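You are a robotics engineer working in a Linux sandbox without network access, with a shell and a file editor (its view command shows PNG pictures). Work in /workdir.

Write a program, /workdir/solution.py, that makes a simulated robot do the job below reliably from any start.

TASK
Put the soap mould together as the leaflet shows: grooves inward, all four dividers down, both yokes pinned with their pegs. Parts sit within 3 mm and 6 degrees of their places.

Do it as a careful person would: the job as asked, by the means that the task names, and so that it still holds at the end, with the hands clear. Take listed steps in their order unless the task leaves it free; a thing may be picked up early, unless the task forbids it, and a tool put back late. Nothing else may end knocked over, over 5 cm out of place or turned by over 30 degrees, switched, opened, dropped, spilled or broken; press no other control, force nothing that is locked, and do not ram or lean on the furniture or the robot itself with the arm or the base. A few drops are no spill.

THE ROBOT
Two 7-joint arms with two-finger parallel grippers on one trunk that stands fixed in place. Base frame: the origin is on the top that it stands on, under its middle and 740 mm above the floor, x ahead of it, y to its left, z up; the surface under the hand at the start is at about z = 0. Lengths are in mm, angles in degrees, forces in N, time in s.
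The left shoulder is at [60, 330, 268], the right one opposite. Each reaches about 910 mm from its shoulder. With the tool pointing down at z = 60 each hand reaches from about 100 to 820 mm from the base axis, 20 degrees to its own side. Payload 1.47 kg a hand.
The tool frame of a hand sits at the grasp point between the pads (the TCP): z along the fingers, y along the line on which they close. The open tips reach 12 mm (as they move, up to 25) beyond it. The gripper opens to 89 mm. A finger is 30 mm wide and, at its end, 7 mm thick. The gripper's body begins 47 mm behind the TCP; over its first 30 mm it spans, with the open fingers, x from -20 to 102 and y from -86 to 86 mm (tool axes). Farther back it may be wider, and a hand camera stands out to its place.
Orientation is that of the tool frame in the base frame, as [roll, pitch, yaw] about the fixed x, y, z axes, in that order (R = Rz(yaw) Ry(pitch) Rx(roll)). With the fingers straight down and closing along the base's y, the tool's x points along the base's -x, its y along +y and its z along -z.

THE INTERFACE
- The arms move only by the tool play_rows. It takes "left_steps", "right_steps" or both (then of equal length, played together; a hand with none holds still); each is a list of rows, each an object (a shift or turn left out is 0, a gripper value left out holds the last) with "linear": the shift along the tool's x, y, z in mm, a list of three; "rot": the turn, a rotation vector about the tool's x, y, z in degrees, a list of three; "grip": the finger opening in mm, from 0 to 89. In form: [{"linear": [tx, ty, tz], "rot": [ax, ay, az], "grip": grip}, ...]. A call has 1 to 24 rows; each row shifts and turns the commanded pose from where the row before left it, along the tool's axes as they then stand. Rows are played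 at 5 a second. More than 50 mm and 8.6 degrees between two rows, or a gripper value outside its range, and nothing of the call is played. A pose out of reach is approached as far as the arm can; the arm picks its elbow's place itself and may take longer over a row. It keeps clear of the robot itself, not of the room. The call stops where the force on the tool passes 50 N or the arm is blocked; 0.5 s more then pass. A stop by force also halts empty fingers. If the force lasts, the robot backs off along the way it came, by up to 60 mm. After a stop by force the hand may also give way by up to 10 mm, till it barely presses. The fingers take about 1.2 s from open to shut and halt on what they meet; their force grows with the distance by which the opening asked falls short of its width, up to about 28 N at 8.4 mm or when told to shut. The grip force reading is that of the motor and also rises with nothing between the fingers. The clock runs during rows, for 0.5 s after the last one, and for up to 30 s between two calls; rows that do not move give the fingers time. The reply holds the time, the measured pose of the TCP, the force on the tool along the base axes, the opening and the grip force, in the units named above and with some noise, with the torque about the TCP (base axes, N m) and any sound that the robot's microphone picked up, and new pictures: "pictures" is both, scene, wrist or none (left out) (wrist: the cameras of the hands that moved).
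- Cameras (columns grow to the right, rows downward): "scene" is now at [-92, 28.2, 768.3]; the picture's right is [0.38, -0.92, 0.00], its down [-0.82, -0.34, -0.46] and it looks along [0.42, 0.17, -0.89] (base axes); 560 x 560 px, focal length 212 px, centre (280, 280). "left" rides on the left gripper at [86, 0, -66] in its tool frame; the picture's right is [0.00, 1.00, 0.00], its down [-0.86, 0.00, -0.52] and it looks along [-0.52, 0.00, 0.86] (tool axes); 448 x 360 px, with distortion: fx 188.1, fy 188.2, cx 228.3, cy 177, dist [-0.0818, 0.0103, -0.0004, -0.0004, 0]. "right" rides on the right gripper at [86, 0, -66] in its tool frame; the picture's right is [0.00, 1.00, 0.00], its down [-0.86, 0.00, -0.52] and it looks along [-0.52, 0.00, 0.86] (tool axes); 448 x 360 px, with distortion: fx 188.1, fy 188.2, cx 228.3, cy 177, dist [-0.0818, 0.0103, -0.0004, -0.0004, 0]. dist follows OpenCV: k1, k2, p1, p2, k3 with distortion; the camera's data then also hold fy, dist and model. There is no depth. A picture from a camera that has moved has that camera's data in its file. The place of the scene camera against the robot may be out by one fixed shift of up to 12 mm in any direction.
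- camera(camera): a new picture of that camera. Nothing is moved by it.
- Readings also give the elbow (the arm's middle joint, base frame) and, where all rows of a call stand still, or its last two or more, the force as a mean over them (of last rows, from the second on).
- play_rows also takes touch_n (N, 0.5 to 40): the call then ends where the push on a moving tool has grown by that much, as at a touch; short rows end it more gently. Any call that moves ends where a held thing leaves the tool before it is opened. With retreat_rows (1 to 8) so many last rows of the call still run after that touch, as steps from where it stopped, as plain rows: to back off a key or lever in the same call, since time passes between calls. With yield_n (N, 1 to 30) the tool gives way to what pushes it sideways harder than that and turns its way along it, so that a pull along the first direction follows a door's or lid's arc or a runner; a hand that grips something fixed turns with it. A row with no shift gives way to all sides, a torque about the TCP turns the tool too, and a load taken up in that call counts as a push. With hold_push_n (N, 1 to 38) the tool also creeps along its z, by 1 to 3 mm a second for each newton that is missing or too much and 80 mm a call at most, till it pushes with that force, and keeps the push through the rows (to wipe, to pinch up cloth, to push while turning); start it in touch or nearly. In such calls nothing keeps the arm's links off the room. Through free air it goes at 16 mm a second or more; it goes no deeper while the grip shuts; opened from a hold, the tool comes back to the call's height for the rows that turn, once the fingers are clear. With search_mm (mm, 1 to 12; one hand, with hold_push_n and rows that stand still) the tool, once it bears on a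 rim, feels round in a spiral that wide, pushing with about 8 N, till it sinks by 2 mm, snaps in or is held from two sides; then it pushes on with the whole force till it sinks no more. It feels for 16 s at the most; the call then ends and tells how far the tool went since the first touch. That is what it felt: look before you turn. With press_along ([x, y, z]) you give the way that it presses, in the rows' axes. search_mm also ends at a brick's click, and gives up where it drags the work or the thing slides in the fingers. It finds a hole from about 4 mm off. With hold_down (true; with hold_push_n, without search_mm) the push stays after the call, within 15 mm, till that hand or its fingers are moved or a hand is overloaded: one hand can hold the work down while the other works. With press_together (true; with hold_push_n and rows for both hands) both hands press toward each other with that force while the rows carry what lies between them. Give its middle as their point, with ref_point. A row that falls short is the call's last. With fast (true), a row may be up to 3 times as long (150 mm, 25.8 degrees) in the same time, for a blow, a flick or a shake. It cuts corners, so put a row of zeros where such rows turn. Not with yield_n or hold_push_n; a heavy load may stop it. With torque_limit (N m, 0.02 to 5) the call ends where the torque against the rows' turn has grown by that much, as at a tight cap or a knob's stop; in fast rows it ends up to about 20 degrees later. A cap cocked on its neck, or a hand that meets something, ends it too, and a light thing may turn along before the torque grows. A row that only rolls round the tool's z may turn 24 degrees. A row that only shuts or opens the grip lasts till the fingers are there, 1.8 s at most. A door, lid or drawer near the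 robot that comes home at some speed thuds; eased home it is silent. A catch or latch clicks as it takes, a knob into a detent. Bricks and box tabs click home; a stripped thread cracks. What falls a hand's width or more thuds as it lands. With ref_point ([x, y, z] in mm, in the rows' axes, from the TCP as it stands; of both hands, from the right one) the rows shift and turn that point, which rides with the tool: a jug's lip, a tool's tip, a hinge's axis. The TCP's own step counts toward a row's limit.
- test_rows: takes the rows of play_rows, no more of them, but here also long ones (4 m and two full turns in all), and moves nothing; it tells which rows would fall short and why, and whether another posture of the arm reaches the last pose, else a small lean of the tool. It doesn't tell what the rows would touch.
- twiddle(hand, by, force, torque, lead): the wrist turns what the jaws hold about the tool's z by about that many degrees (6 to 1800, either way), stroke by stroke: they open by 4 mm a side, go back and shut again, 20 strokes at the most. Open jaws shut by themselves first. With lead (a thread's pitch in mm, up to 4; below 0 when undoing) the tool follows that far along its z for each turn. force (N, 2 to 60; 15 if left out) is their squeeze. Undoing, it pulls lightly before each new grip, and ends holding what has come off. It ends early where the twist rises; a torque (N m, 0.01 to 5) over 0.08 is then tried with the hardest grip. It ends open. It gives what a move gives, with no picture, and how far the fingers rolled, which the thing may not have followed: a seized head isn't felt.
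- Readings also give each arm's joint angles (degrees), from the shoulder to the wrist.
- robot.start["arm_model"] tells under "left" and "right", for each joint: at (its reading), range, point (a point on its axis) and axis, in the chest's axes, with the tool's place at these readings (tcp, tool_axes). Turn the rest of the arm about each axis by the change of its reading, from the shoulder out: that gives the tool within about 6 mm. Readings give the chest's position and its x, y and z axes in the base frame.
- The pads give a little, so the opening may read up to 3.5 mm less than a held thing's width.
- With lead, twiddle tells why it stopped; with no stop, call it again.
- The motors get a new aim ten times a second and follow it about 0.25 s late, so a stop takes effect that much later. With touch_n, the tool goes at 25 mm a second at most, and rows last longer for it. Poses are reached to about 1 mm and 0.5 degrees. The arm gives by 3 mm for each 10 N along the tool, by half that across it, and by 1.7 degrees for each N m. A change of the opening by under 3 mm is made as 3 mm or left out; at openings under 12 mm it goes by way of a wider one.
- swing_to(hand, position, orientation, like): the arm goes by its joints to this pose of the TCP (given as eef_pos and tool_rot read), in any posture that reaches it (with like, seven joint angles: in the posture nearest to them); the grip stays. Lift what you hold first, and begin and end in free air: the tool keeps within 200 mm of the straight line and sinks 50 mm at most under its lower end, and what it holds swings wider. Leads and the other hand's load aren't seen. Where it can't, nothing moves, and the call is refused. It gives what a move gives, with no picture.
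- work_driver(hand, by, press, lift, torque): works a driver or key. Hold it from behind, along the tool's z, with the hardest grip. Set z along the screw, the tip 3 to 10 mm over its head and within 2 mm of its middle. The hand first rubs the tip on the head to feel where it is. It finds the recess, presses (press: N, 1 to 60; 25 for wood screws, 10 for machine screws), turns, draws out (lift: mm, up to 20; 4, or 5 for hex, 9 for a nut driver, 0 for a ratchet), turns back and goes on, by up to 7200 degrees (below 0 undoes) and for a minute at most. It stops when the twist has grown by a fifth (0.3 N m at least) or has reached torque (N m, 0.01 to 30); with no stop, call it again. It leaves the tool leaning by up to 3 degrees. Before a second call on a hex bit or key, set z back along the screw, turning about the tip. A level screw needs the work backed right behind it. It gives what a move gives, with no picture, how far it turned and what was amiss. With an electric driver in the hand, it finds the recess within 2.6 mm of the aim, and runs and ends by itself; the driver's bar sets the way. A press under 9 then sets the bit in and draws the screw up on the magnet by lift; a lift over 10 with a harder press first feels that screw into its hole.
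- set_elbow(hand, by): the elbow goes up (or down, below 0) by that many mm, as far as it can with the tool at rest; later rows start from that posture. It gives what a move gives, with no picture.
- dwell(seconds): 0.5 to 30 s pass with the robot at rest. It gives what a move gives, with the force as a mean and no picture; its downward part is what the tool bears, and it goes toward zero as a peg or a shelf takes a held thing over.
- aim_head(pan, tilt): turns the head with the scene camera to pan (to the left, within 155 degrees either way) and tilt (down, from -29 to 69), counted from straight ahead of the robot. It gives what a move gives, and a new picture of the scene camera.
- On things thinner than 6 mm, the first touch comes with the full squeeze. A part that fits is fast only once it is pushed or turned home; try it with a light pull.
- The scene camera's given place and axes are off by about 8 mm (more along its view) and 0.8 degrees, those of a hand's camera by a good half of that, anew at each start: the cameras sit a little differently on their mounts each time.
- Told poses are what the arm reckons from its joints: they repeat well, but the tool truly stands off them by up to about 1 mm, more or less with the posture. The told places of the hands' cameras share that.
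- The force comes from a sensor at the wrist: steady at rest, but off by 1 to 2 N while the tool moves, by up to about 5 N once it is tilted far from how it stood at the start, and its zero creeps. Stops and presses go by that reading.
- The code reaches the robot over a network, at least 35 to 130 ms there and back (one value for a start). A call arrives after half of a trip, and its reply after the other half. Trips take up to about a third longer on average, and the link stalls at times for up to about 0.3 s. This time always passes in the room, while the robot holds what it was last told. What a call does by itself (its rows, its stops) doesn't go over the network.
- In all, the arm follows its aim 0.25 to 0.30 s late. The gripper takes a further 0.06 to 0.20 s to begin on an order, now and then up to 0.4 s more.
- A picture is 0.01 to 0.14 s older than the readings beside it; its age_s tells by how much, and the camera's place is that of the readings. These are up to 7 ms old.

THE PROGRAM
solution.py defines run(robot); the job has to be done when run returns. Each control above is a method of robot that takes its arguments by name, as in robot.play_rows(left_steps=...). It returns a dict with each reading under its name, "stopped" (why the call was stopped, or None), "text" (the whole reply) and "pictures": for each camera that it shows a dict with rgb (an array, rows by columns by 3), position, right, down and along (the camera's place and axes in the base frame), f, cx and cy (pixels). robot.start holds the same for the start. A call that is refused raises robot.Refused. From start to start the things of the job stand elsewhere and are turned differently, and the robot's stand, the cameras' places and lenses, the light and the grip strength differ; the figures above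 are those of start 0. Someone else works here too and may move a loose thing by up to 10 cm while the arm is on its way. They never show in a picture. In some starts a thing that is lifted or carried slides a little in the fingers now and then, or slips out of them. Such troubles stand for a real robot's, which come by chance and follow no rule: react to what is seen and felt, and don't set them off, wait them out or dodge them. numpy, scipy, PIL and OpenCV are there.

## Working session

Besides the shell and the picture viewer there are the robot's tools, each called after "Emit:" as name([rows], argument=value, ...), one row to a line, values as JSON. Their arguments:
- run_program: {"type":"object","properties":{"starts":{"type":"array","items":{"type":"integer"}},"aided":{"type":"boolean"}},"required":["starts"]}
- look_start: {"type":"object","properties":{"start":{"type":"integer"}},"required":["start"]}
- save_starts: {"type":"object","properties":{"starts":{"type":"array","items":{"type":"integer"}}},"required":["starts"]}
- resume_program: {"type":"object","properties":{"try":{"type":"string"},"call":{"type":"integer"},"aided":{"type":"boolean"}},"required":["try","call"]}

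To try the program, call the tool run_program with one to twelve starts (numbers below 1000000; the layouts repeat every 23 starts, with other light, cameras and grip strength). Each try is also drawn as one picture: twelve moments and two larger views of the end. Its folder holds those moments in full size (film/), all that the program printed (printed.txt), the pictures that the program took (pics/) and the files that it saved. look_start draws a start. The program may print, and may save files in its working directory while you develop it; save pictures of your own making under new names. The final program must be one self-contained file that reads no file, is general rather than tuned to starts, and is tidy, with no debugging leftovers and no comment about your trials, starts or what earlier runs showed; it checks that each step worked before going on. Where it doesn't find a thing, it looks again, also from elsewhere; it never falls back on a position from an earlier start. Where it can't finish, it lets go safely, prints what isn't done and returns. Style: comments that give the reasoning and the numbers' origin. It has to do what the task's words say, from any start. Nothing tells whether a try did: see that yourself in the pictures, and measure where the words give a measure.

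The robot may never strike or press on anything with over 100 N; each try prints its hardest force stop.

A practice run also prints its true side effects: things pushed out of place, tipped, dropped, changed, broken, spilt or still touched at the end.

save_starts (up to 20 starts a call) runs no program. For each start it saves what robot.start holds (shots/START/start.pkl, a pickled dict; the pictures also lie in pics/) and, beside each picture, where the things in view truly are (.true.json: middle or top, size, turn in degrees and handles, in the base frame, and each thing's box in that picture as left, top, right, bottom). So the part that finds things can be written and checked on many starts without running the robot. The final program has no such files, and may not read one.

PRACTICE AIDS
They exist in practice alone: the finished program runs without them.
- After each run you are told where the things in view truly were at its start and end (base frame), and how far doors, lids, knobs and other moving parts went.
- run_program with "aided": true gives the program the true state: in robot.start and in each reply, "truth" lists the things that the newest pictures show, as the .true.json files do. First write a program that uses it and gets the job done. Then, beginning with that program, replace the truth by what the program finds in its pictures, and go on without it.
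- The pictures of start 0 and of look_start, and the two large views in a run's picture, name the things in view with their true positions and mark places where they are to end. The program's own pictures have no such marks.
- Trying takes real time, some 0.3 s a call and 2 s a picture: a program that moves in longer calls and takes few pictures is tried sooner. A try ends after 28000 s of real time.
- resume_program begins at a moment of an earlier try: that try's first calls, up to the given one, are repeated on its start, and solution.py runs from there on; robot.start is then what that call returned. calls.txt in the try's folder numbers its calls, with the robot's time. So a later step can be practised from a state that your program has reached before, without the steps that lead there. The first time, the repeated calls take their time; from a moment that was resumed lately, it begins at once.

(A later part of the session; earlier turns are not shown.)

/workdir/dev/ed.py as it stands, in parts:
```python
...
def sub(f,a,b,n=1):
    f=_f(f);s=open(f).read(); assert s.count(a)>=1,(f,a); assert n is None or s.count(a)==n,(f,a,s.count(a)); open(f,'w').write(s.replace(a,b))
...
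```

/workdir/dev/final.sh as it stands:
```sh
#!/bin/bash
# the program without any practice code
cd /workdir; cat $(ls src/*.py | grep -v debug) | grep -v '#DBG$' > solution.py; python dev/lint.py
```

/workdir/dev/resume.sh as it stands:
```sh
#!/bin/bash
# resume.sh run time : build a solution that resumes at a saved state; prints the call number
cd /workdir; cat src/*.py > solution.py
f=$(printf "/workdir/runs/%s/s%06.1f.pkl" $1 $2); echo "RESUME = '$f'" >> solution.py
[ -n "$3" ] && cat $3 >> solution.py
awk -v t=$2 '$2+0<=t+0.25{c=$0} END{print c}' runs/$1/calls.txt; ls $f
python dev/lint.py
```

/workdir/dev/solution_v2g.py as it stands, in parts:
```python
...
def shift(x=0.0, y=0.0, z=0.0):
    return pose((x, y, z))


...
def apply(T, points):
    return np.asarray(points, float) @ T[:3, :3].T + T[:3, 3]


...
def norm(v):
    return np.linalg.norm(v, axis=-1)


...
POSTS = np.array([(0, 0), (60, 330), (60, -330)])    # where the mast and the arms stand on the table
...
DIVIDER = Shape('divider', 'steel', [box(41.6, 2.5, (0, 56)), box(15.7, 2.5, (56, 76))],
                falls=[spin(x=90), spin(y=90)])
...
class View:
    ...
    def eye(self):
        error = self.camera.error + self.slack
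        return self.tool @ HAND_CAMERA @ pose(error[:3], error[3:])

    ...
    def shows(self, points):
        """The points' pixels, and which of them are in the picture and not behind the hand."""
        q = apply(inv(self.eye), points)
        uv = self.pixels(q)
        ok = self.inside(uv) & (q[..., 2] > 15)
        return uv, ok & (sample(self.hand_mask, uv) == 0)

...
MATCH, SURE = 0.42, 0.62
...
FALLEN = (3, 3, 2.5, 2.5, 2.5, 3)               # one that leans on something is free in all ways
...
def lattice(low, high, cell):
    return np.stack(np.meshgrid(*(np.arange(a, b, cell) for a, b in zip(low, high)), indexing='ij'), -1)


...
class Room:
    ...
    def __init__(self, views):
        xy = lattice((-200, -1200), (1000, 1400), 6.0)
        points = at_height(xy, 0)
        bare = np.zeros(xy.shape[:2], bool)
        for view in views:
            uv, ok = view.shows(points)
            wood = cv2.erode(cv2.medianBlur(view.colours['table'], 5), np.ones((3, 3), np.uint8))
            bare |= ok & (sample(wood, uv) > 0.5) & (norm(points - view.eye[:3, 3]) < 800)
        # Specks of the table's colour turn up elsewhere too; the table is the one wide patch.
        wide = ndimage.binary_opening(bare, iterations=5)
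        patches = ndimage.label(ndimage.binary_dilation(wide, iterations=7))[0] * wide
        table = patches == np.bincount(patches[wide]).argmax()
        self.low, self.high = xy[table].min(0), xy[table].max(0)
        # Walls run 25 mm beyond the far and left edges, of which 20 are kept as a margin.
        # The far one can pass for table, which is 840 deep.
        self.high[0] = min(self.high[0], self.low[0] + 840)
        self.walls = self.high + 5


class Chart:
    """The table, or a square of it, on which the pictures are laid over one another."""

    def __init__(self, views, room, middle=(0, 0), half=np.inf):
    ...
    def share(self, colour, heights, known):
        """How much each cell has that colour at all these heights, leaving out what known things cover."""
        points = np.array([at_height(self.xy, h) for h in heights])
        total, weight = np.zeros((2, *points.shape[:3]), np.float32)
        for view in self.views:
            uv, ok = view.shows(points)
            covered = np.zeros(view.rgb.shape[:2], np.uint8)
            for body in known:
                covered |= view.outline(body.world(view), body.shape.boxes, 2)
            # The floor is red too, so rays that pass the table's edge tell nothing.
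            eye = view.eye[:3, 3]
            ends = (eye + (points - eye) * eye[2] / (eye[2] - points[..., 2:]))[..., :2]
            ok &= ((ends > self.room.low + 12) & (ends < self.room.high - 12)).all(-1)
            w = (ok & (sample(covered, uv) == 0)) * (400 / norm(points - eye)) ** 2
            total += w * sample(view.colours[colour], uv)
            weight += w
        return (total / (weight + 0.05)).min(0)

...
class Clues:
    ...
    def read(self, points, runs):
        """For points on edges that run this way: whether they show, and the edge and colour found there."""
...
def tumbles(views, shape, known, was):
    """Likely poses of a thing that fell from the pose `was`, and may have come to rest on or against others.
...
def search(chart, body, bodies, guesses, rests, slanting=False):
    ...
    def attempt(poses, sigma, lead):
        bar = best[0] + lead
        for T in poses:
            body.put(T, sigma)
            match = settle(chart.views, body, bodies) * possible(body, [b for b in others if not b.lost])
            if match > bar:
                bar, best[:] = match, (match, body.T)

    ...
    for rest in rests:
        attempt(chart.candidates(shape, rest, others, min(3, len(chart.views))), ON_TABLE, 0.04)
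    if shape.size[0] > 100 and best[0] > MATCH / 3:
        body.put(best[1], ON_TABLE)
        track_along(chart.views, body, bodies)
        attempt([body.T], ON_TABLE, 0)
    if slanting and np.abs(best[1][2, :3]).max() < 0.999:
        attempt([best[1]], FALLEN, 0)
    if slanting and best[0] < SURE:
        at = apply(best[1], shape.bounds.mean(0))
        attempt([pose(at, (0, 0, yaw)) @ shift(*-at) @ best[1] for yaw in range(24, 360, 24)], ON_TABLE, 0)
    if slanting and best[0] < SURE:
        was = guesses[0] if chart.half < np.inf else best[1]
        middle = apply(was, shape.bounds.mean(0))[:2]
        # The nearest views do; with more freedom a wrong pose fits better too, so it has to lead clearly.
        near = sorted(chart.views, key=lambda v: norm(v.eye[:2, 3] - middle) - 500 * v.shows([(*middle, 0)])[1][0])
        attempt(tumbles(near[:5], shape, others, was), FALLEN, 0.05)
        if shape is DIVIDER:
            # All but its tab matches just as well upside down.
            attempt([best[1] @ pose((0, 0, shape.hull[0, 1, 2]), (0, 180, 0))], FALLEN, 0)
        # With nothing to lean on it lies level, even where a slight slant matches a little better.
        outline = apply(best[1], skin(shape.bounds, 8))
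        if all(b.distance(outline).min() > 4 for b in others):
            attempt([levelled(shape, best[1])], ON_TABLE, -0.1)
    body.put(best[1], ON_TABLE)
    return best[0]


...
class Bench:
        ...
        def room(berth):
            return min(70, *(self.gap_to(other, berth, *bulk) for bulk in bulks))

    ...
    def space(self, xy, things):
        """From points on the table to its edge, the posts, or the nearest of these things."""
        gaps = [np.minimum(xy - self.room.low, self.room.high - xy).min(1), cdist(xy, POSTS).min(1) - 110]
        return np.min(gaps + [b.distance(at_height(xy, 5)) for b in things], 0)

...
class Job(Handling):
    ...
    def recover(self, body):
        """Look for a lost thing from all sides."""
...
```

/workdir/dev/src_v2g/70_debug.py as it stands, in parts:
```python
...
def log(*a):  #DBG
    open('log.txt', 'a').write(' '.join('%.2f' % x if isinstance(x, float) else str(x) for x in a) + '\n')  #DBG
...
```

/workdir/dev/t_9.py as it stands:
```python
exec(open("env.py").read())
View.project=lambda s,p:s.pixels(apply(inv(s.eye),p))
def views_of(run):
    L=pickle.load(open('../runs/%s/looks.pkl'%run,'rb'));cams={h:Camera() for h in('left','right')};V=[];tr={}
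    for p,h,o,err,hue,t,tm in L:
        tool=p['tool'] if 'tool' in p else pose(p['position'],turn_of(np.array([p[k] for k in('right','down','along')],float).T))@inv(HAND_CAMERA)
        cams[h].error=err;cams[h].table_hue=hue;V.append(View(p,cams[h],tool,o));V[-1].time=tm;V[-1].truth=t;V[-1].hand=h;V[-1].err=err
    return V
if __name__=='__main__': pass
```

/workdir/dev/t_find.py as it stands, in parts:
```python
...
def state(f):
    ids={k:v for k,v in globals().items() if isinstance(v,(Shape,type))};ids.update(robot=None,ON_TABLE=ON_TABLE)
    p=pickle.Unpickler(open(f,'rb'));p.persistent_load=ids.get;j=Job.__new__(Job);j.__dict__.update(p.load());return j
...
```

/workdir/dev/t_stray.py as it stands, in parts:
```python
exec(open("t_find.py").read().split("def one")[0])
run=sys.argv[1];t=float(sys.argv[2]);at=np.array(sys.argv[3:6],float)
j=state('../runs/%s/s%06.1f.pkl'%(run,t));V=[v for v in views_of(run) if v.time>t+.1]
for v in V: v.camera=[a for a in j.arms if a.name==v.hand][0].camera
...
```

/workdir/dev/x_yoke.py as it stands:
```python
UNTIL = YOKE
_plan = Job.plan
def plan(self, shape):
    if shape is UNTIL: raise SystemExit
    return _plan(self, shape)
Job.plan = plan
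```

View /workdir/dev/a.png

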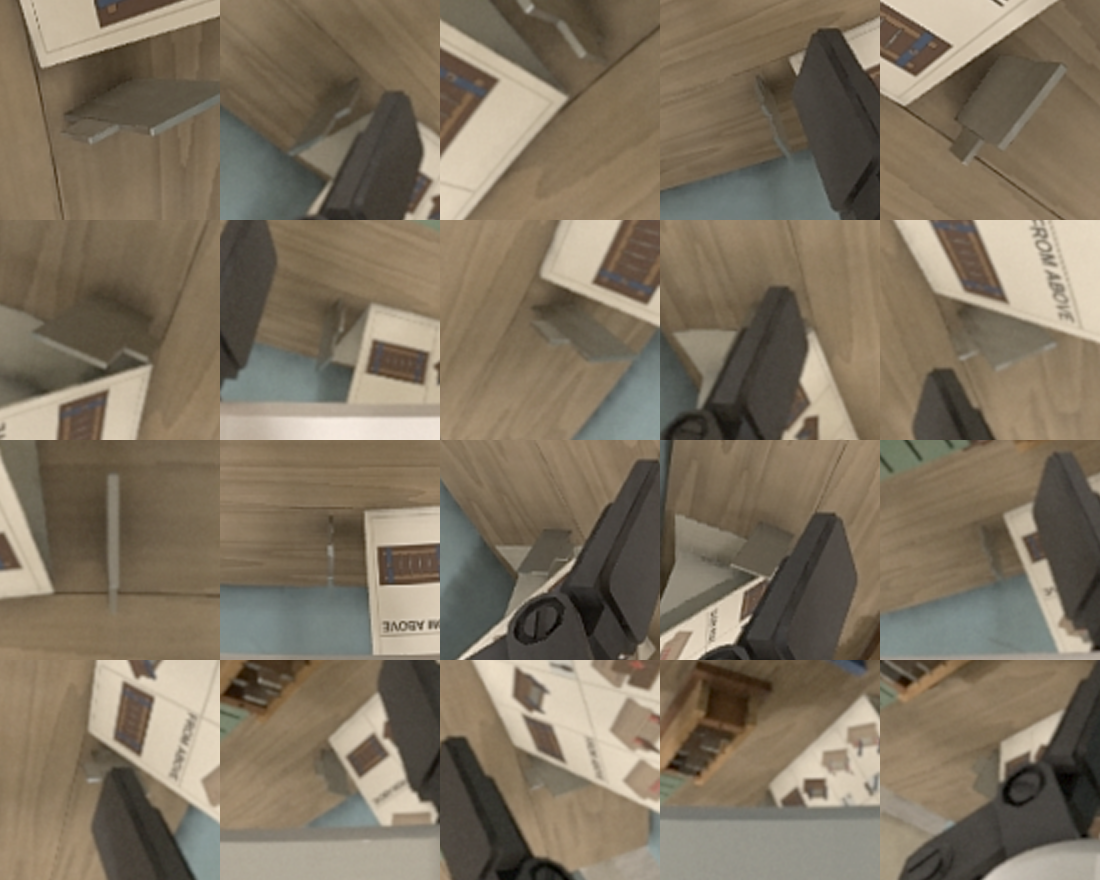

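View /workdir/dev/b.png

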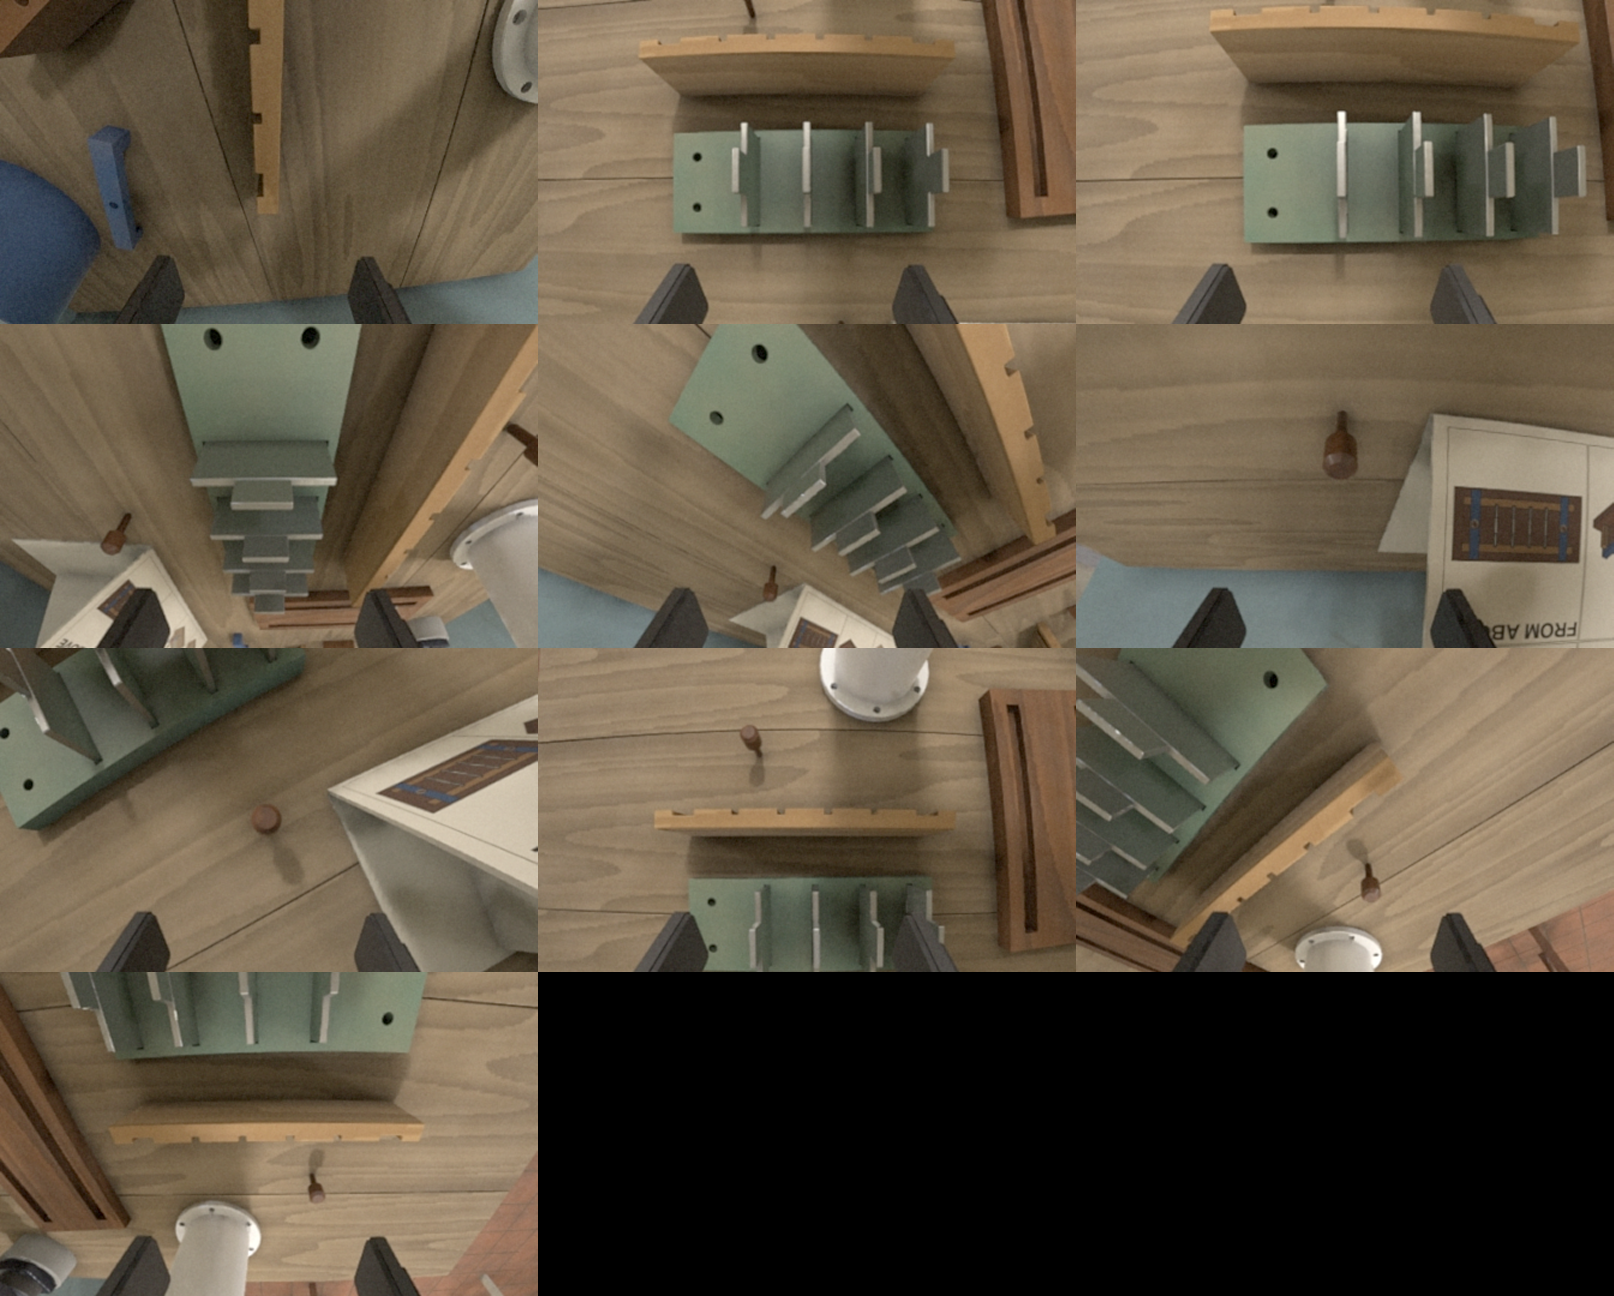

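```bash
cd /workdir/dev; cat ed.py; cat > e7.py <<'E'
from ed import *
sub('35','''    if slanting and best[0] < SURE:
        was = guesses[0] if chart.half < np.inf else best[1]
        middle = apply(was, shape.bounds.mean(0))[:2]
        # The nearest views do; with more freedom a wrong pose fits better too, so it has to lead clearly.
        near = sorted(chart.views, key=lambda v: norm(v.eye[:2, 3] - middle) - 500 * v.shows([(*middle, 0)])[1][0])
        attempt(tumbles(near[:5], shape, others, was), FALLEN, 0.05)
        if shape is DIVIDER:
''','''    if slanting and best[0] < SURE:
        falls = [guesses[0] if chart.half < np.inf else best[1]]
        if shape is DIVIDER and chart.half == np.inf:
            # It can cartwheel for 300 mm, and on end it mirrors the table, so that only its edges give it away.
            ring = [shift(*xy) @ guesses[0] for xy in lattice((-260, -260), (261, 261), 130).reshape(-1, 2)]
            falls += [T for T in ring if (T[:2, 3] > chart.room.low).all() and (T[:2, 3] < chart.room.high).all()]
        for was in falls:
            middle = apply(was, shape.bounds.mean(0))[:2]
            # The nearest views do; with more freedom a wrong pose fits better too, so it has to lead clearly.
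            near = sorted(chart.views, key=lambda v: norm(v.eye[:2, 3] - middle) - 500 * v.shows([(*middle, 0)])[1][0])
            if best[0] < SURE:
                attempt(tumbles(near[:5], shape, others, was), FALLEN, 0.05)
                log('   ring', middle, float(best[0]), apply(best[1], shape.bounds.mean(0)))  #DBG
        if shape is DIVIDER:
''')
E
python e7.py; cat > t_far.py <<'E'
exec(open("t_find.py").read().split("def one")[0])
class Out(Exception): pass
cv2.setNumThreads(0)
run=sys.argv[1];t=float(sys.argv[2])
j=state('../runs/%s/s%06.1f.pkl'%(run,t));V=[v for v in views_of(run) if v.time>t+.1]
for v in V: v.camera=[a for a in j.arms if a.name==v.hand][0].camera
j.bodies=[b for b in j.bodies if b.shape];b=[b for b in j.bodies if b.lost][0];t0=time.time()
j.just_found=set()
def look_at(*a):
    if not V: raise Out
    return [V.pop(0)]
j.look_at=look_at;log=lambda *a:print('%.0fs'%(time.time()-t0),*a,flush=True)
try: j.recover(b)
except (Out,Trouble) as e: print(repr(e))
print(b.middle,b.lost)
E
OMP_NUM_THREADS=1 timeout 560 python t_far.py 053_start12 1208.0
```

```text
import glob
def _f(f): return glob.glob('/workdir/src/'+f+'*')[0]
def sub(f,a,b,n=1):
    f=_f(f);s=open(f).read(); assert s.count(a)>=1,(f,a); assert n is None or s.count(a)==n,(f,a,s.count(a)); open(f,'w').write(s.replace(a,b))
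def cut(f,a,b,new):
    f=_f(f);s=open(f).read(); i=s.index(a); k=s.index(b,i) if b else len(s); open(f,'w').write(s[:i]+new+s[k:])
11s    ring [316.83  53.41] 0.3449382194994369 [357.16  66.07  35.7 ]
11s find divider 0.3465169994300331 [348.73  68.35  49.93] -91.36385367492392 [ 0.02 -0.48 -0.88] 4
23s    ring [316.83  53.41] 0.3896687258033404 [356.79  66.12  35.35]
24s find divider 0.3896687258033404 [375.82  65.8    2.45] 89.23014312645698 [-0.   -0.5   0.87] 6
43s    ring [316.83  53.41] 0.31441390799088104 [366.77  67.14  16.43]
43s find divider 0.3622792873325187 [375.66  66.13   1.37] 89.26828021785661 [-0.02 -0.49  0.87] 10
63s    ring [357.13  66.06] 0.3602702560405145 [357.13  66.06  34.46]
72s    ring [  56.83 -206.59] 0.3602702560405145 [357.13  66.06  34.46]
82s    ring [ 56.83 -76.59] 0.3602702560405145 [357.13  66.06  34.46]
90s    ring [56.83 53.41] 0.3602702560405145 [357.13  66.06  34.46]
101s    ring [ 56.83 183.41] 0.3602702560405145 [357.13  66.06  34.46]
111s    ring [ 56.83 313.41] 0.3602702560405145 [357.13  66.06  34.46]
119s    ring [ 186.83 -206.59] 0.3602702560405145 [357.13  66.06  34.46]
127s    ring [186.83 -76.59] 0.3602702560405145 [357.13  66.06  34.46]
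135s    ring [186.83  53.41] 0.3602702560405145 [357.13  66.06  34.46]
144s    ring [186.83 183.41] 0.3602702560405145 [357.13  66.06  34.46]
153s    ring [186.83 313.41] 0.3602702560405145 [357.13  66.06  34.46]
162s    ring [ 316.83 -206.59] 0.3602702560405145 [357.13  66.06  34.46]
173s    ring [316.83 -76.59] 0.3602702560405145 [357.13  66.06  34.46]
182s    ring [316.83  53.41] 0.3602702560405145 [357.13  66.06  34.46]
192s    ring [316.83 183.41] 0.3602702560405145 [357.13  66.06  34.46]
200s    ring [316.83 313.41] 0.3602702560405145 [357.13  66.06  34.46]
210s    ring [ 446.83 -206.59] 0.3602702560405145 [357.13  66.06  34.46]
218s    ring [446.83 -76.59] 0.3602702560405145 [357.13  66.06  34.46]
226s    ring [446.83  53.41] 0.6245183029116961 [589.27  59.42  42.1 ]
227s find divider 0.6186945715007699 [627.14  60.31  41.71] -117.20919292216087 [-1.  0.  0.] 12
[589.15  59.49  41.71] False
```

```bash
cd /workdir/dev; cat > e8.py <<'E'
from ed import *
sub('35','''            ring = [shift(*xy) @ guesses[0] for xy in lattice((-260, -260), (261, 261), 130).reshape(-1, 2)]
            falls += [T for T in ring if (T[:2, 3] > chart.room.low).all() and (T[:2, 3] < chart.room.high).all()]
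''','''            steps = sorted(lattice((-260, -260), (261, 261), 130).reshape(-1, 2), key=norm)
            falls += [shift(*step) @ guesses[0] for step in steps if chart.room.margin(guesses[0][:2, 3] + step) > 0]
''')
sub('35','''        self.walls = self.high + 5
''','''        self.walls = self.high + 5

    def margin(self, xy):
        """How far points lie inside the table's edge."""
        return np.minimum(xy - self.low, self.high - xy).min(-1)
''')
sub('35','''            ok &= ((ends > self.room.low + 12) & (ends < self.room.high - 12)).all(-1)
''','''            ok &= self.room.margin(ends) > 12
''')
sub('50','''        gaps = [np.minimum(xy - self.room.low, self.room.high - xy).min(1), cdist(xy, POSTS).min(1) - 110]
''','''        gaps = [self.room.margin(xy), cdist(xy, POSTS).min(1) - 110]
''')
sub('35','''                log('   ring', middle, float(best[0]), apply(best[1], shape.bounds.mean(0)))  #DBG
''','')
E
python e8.py; cd ..; bash dev/resume.sh 051_start12 1208.0 dev/x_yoke.py; awk 'length>120 && !/#DBG/' src/*.py
```

```text
617 1208.0 s play_rows
/workdir/runs/051_start12/s1208.0.pkl
lint ok
unused: ['HOLDER_FLOOR']
```

Emit:
resume_program(try="051_start12", call=617, aided=true)

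```text
start 12: the program ran to its end; ended at 1472 s after 108 calls; force stops 0; side effects: none; picture: runs/054_start12/film.png
truly, at the start (base frame, mm): mould base middle [291.0, 316.0, 10.0], turned 93.0 degrees; grooved side middle [235.0, 638.0, 33.0], turned 82.0 degrees; end block middle [355.0, 730.0, 28.0], turned 4.0 degrees; blue yoke middle [390.0, 609.0, 15.0], turned -98.0 degrees; locking peg middle [540.0, 73.0, 25.0], turned 166.0 degrees; grooved side middle [148.0, 93.0, 33.0], turned -75.0 degrees; end block middle [130.0, 464.0, 28.0], turned 95.0 degrees; blue yoke middle [414.0, 807.0, 15.0], turned -19.0 degrees; locking peg middle [201.0, -116.0, 25.0], turned 180.0 degrees; divider middle [316.0, 100.0, 42.0], turned -91.0 degrees; divider middle [316.0, 50.0, 42.0], turned -91.0 degrees; divider middle [315.0, 0.0, 42.0], turned -91.0 degrees; divider middle [315.0, -50.0, 42.0], turned -91.0 degrees; divider holder middle [315.0, -5.0, 9.0], turned -91.0 degrees; leaflet middle [638.0, 320.0, 133.0], turned -85.0 degrees
truly, at the end (base frame, mm): mould base middle [295.0, 315.0, 10.0], turned 93.0 degrees; grooved side middle [340.0, 317.0, 44.0], turned -87.0 degrees; end block middle [300.0, 211.0, 48.0], turned -87.0 degrees; blue yoke middle [390.0, 609.0, 15.0], turned -98.0 degrees; locking peg middle [374.0, 132.0, 9.0], turned -174.0 degrees; grooved side middle [249.0, 313.0, 44.0], turned 93.0 degrees; end block middle [289.0, 419.0, 48.0], turned 93.0 degrees; locking peg middle [201.0, -116.0, 25.0], turned 180.0 degrees; divider middle [293.0, 373.0, 58.0], turned 93.0 degrees; divider middle [293.0, 334.0, 58.0], turned 92.0 degrees; divider middle [296.0, 295.0, 58.0], turned -87.0 degrees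; divider middle [297.0, 256.0, 58.0], turned -87.0 degrees; leaflet middle [638.0, 320.0, 133.0], turned -85.0 degrees; divider holder middle [315.0, -5.0, 9.0], turned -91.0 degrees
```

```bash
cd /workdir; bash dev/resume.sh 051_start16 1004.0 dev/x_yoke.py; awk '$2+0<=869.05{c=$0} END{print c}' runs/051_start10/calls.txt
```

```text
513 1004.0 s play_rows
/workdir/runs/051_start16/s1004.0.pkl
lint ok
unused: ['HOLDER_FLOOR']
445 868.8 s play_rows
```

Emit:
resume_program(try="051_start16", call=513, aided=true)

```text
start 16: the program ran to its end; ended at 1448 s after 187 calls; force stops 0; side effects: mould divider was dropped, not set down; mould divider was dropped, not set down; mould divider was dropped, not set down; picture: runs/055_start16/film.png
truly, at the start (base frame, mm): mould base middle [296.0, 276.0, 10.0], turned 160.0 degrees; grooved side middle [234.0, 663.0, 33.0], turned 83.0 degrees; end block middle [309.0, 458.0, 28.0], turned 142.0 degrees; blue yoke middle [403.0, 811.0, 15.0], turned -43.0 degrees; locking peg middle [79.0, 97.0, 25.0], turned 127.0 degrees; grooved side middle [222.0, 6.0, 33.0], turned -87.0 degrees; end block middle [332.0, 610.0, 28.0], turned 149.0 degrees; locking peg middle [508.0, 102.0, 25.0], turned 32.0 degrees; divider middle [351.0, 66.0, 42.0], turned -97.0 degrees; divider middle [345.0, 16.0, 42.0], turned -97.0 degrees; divider middle [339.0, -33.0, 42.0], turned -97.0 degrees; divider middle [333.0, -83.0, 42.0], turned -97.0 degrees; divider holder middle [338.0, -38.0, 9.0], turned -97.0 degrees; leaflet middle [611.0, 347.0, 133.0], turned -90.0 degrees
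truly, at the end (base frame, mm): mould base middle [297.0, 277.0, 10.0], turned 160.0 degrees; grooved side middle [313.0, 319.0, 44.0], turned -20.0 degrees; end block middle [199.0, 312.0, 48.0], turned 160.0 degrees; locking peg middle [79.0, 97.0, 25.0], turned 127.0 degrees; grooved side middle [281.0, 234.0, 44.0], turned 160.0 degrees; end block middle [395.0, 241.0, 48.0], turned 160.0 degrees; blue yoke middle [136.0, 544.0, 15.0], turned 4.0 degrees; locking peg middle [508.0, 102.0, 25.0], turned 32.0 degrees; divider middle [315.0, 270.0, 58.0], turned 160.0 degrees; divider middle [279.0, 283.0, 58.0], turned -20.0 degrees; divider middle [242.0, 297.0, 58.0], turned 159.0 degrees; divider middle [352.0, 257.0, 58.0], turned 160.0 degrees; leaflet middle [611.0, 347.0, 133.0], turned -90.0 degrees; divider holder middle [341.0, -35.0, 9.0], turned -94.0 degrees
Trying again: the divider does not show where it was.
```

```bash
cd /workdir; grep -n "find\|plan\|TROUBLE\|GIVE" runs/055_start16/log.txt | cut -c1-170 | head -30; bash dev/resume.sh 051_start10 868.8 dev/x_yoke.py
```

```text
2:find divider 0.36 [397.19 -95.05   0.33] -93.87 [-0.01  0.34  0.94] 4
3:find divider 0.39 [397.19 -93.73   0.35] -93.83 [-0.01  0.34  0.94] 6
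4:find divider 0.38 [397.46 -89.24   0.37] -93.90 [-0.01  0.34  0.94] 10
5:find divider 0.63 [654.64  32.81  41.91] 161.40 [-1. -0.  0.] 12
7:plan divider 38.12 ('right', 'take', array([633.15,  32.32,  58.88]), array([-0.,  0., -1.]), np.float64(-178.68848941901976)) 21s
9:TROUBLE the divider does not show where it was
11:find divider 0.52 [654.36  33.15  41.68] 53.50 [ 1. -0.  0.] 4
12:find divider 0.54 [654.32  33.65  41.74] 28.00 [ 1. -0.  0.] 6
14:plan divider 38.26 ('right', 'take', array([632.83,  33.1 ,  58.69]), array([ 0., -0., -1.]), np.float64(1.4848810142609452)) 21s
20:plan divider 33.67 ('right', 'hand_over', array([329.58, -25.83, 267.85]), array([-0.03,  0.66, -0.75]), np.float64(-91.73827039248818)) 1s
25:plan divider 1.34 ('left', 'insert', array([278.76, 282.56,  97.95]), array([ 0., -0., -1.]), np.float64(-110.13129450526488)) 0s
37:plan divider 4.61 ('left', 'take', array([338.45, -29.84,  84.49]), array([ 0.26, -0.03, -0.96]), np.float64(-5.458718724964079)) 1s
42:plan divider 1.81 ('left', 'insert', array([242.71, 299.76, 100.72]), array([-0.09, -0.24, -0.97]), np.float64(-110.256449767334)) 0s
445 868.8 s play_rows
/workdir/runs/051_start10/s0868.8.pkl
lint ok
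unused: ['HOLDER_FLOOR']
```

Emit:
resume_program(try="051_start10", call=445, aided=true)

```text
start 10: the program ran to its end; ended at 1163 s after 132 calls; force stops 0; side effects: none; picture: runs/056_start10/film.png
truly, at the start (base frame, mm): mould base middle [275.0, -64.0, 10.0], turned -150.0 degrees; grooved side middle [235.0, 240.0, 33.0], turned 90.0 degrees; end block middle [493.0, 151.0, 28.0], turned -68.0 degrees; blue yoke middle [106.0, 104.0, 15.0], turned -92.0 degrees; locking peg middle [444.0, -331.0, 25.0], turned -132.0 degrees; grooved side middle [189.0, -350.0, 33.0], turned -106.0 degrees; end block middle [461.0, 341.0, 28.0], turned -9.0 degrees; blue yoke middle [387.0, 220.0, 15.0], turned -37.0 degrees; locking peg middle [392.0, -614.0, 25.0], turned 75.0 degrees; divider middle [350.0, -264.0, 42.0], turned -89.0 degrees; divider middle [351.0, -314.0, 42.0], turned -89.0 degrees; divider middle [352.0, -364.0, 42.0], turned -89.0 degrees; divider middle [353.0, -414.0, 42.0], turned -89.0 degrees; leaflet middle [625.0, -146.0, 133.0], turned -91.0 degrees; divider holder middle [352.0, -369.0, 9.0], turned -89.0 degrees
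truly, at the end (base frame, mm): mould base middle [268.0, -68.0, 10.0], turned -150.0 degrees; grooved side middle [290.0, -108.0, 44.0], turned -150.0 degrees; end block middle [358.0, -16.0, 48.0], turned 30.0 degrees; blue yoke middle [106.0, 104.0, 15.0], turned -92.0 degrees; grooved side middle [245.0, -28.0, 44.0], turned 30.0 degrees; end block middle [178.0, -120.0, 48.0], turned 30.0 degrees; blue yoke middle [387.0, 220.0, 15.0], turned -37.0 degrees; divider middle [285.0, -58.0, 58.0], turned 30.0 degrees; divider middle [251.0, -77.0, 58.0], turned 30.0 degrees; divider middle [319.0, -40.0, 58.0], turned 30.0 degrees; divider middle [217.0, -96.0, 58.0], turned -151.0 degrees; divider holder middle [352.0, -370.0, 9.0], turned -89.0 degrees; soap pot middle [630.0, 390.0, 65.0], turned -82.0 degrees; leaflet middle [626.0, -146.0, 133.0], turned -91.0 degrees
```

```bash
cd /workdir; grep -n "find\|plan\|TROUBLE\|GIVE" runs/056_start10/log.txt | cut -c1-170 | head -30
```

```text
2:find divider 0.31 [ 524.27 -345.01   41.59] 82.65 [-1. -0. -0.] 4
3:find divider 0.25 [ 523.29 -345.2    41.58] 55.56 [-1. -0. -0.] 6
4:find divider 0.42 [ 504.2  -345.86   25.94] 5.33 [0.64 0.02 0.77] 10
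5:find divider 0.59 [ 468.64 -350.05   70.49] -175.12 [-0.62  0.01 -0.78] 12
7:plan divider 35.81 ('right', 'take', array([ 485.93, -348.6 ,   87.97]), array([-0.  ,  0.01, -1.  ]), np.float64(5.158305620631245)) 6s
13:plan divider 31.70 ('right', 'hand_over', array([329.94, -41.19, 278.38]), array([-0.01,  0.94, -0.34]), np.float64(84.4020202874056)) 1s
18:plan divider 0.99 ('left', 'insert', array([318.25, -38.27,  99.02]), array([-0.,  0., -1.]), np.float64(-60.10032961778055)) 0s
30:plan divider 6.88 ('right', 'take', array([ 352.04, -422.74,   81.28]), array([-0.01,  0.12, -0.99]), np.float64(-179.15448436044653)) 0s
35:plan divider 1.16 ('right', 'insert', array([216.79, -96.82,  98.33]), array([ 0.,  0., -1.]), np.float64(119.80179285069343)) 0s
```

```bash
cd /workdir; grep -c -i "slipped" runs/055_start16/log.txt runs/051_start16/log.txt; grep -n -i "drop" runs/051_start16/printed.txt runs/055_start16/printed.txt | head; cat dev/x_drop2.py; bash dev/final.sh; cp -r src dev/src_v2h; cp solution.py dev/solution_v2h.py; grep -c "log(\|DBG\|pickle" solution.py; awk 'length>120' solution.py | wc -l
```

```text
runs/055_start16/log.txt:0
runs/051_start16/log.txt:7
_take = Handling.take; _insert = Handling.insert; _survey = Job.survey; DROPS = {}; RNG = [None]
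def survey(self):
    _survey(self); r = RNG[0] = np.random.default_rng(SEED + int(self.base.T[0, 3] * 7 + self.base.T[1, 3]) % 1000)
    for k in range(12): DROPS[k] = 2 if 4 <= k < 8 else int(r.random() < POTHER)
    log('DROPS', DROPS)
Job.survey = survey
def drop(arm, mode):
    r = RNG[0]; a = r.uniform(0, 2 * np.pi); t = r.uniform(0, 7)
    log('DROP', mode, arm.load.shape.name, arm.aim[:3, 3])
    arm.move(arm.aim @ spin(t * np.cos(a), t * np.sin(a)))
    arm.robot.play_rows(**{arm.name + '_steps': [{'grip': float(min(89, arm.grasp.width + 14))}]}); arm.robot.dwell(seconds=.6)
    arm.grip(0)
def count(self): return sum(len(self.mounted(s)) for s in STEPS)
def take(self, arm, part, grasp, later):
    _take(self, arm, part, grasp, later)
    if DROPS.get(count(self)) and grasp.seats:
        DROPS[count(self)] -= 1; arm.lift(RNG[0].uniform(-35, 90)); drop(arm, 'lift')
Handling.take = take
SEED, POTHER = 1, 0.25
_assemble = Job.assemble
def assemble(self):
    import copy
    while True:
        try: return _assemble(self)
        except Trouble as t:
            due = [s for s in STEPS if self.vacant(s)]; log('FAILED', t)
            if not due or due[0] in (SIDE, END) or self.base.lost or self.holder.lost: raise
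            shape = due[0]; self.give_up()
            P = self.loose(shape); part = ([p for p in P if p.lost] or sorted(P, key=lambda p: abs(p.world()[2, 2])))[0]
            if part.lost: self.bodies.remove(part)
            else: part.shape = globals().setdefault('SPARE' + shape.name, copy.copy(shape))
            place = self.vacant(shape)[0]
            for s in (shape, PEG) if shape is YOKE else (shape,): STEPS[s] = [p for p in STEPS[s] if norm(p[:2, 3] - place[:2, 3]) > 1]
Job.assemble = assemble
def count(self): return 12 - sum(len(self.vacant(s)) for s in STEPS)
lint ok
unused: ['HOLDER_FLOOR']
4
0
```

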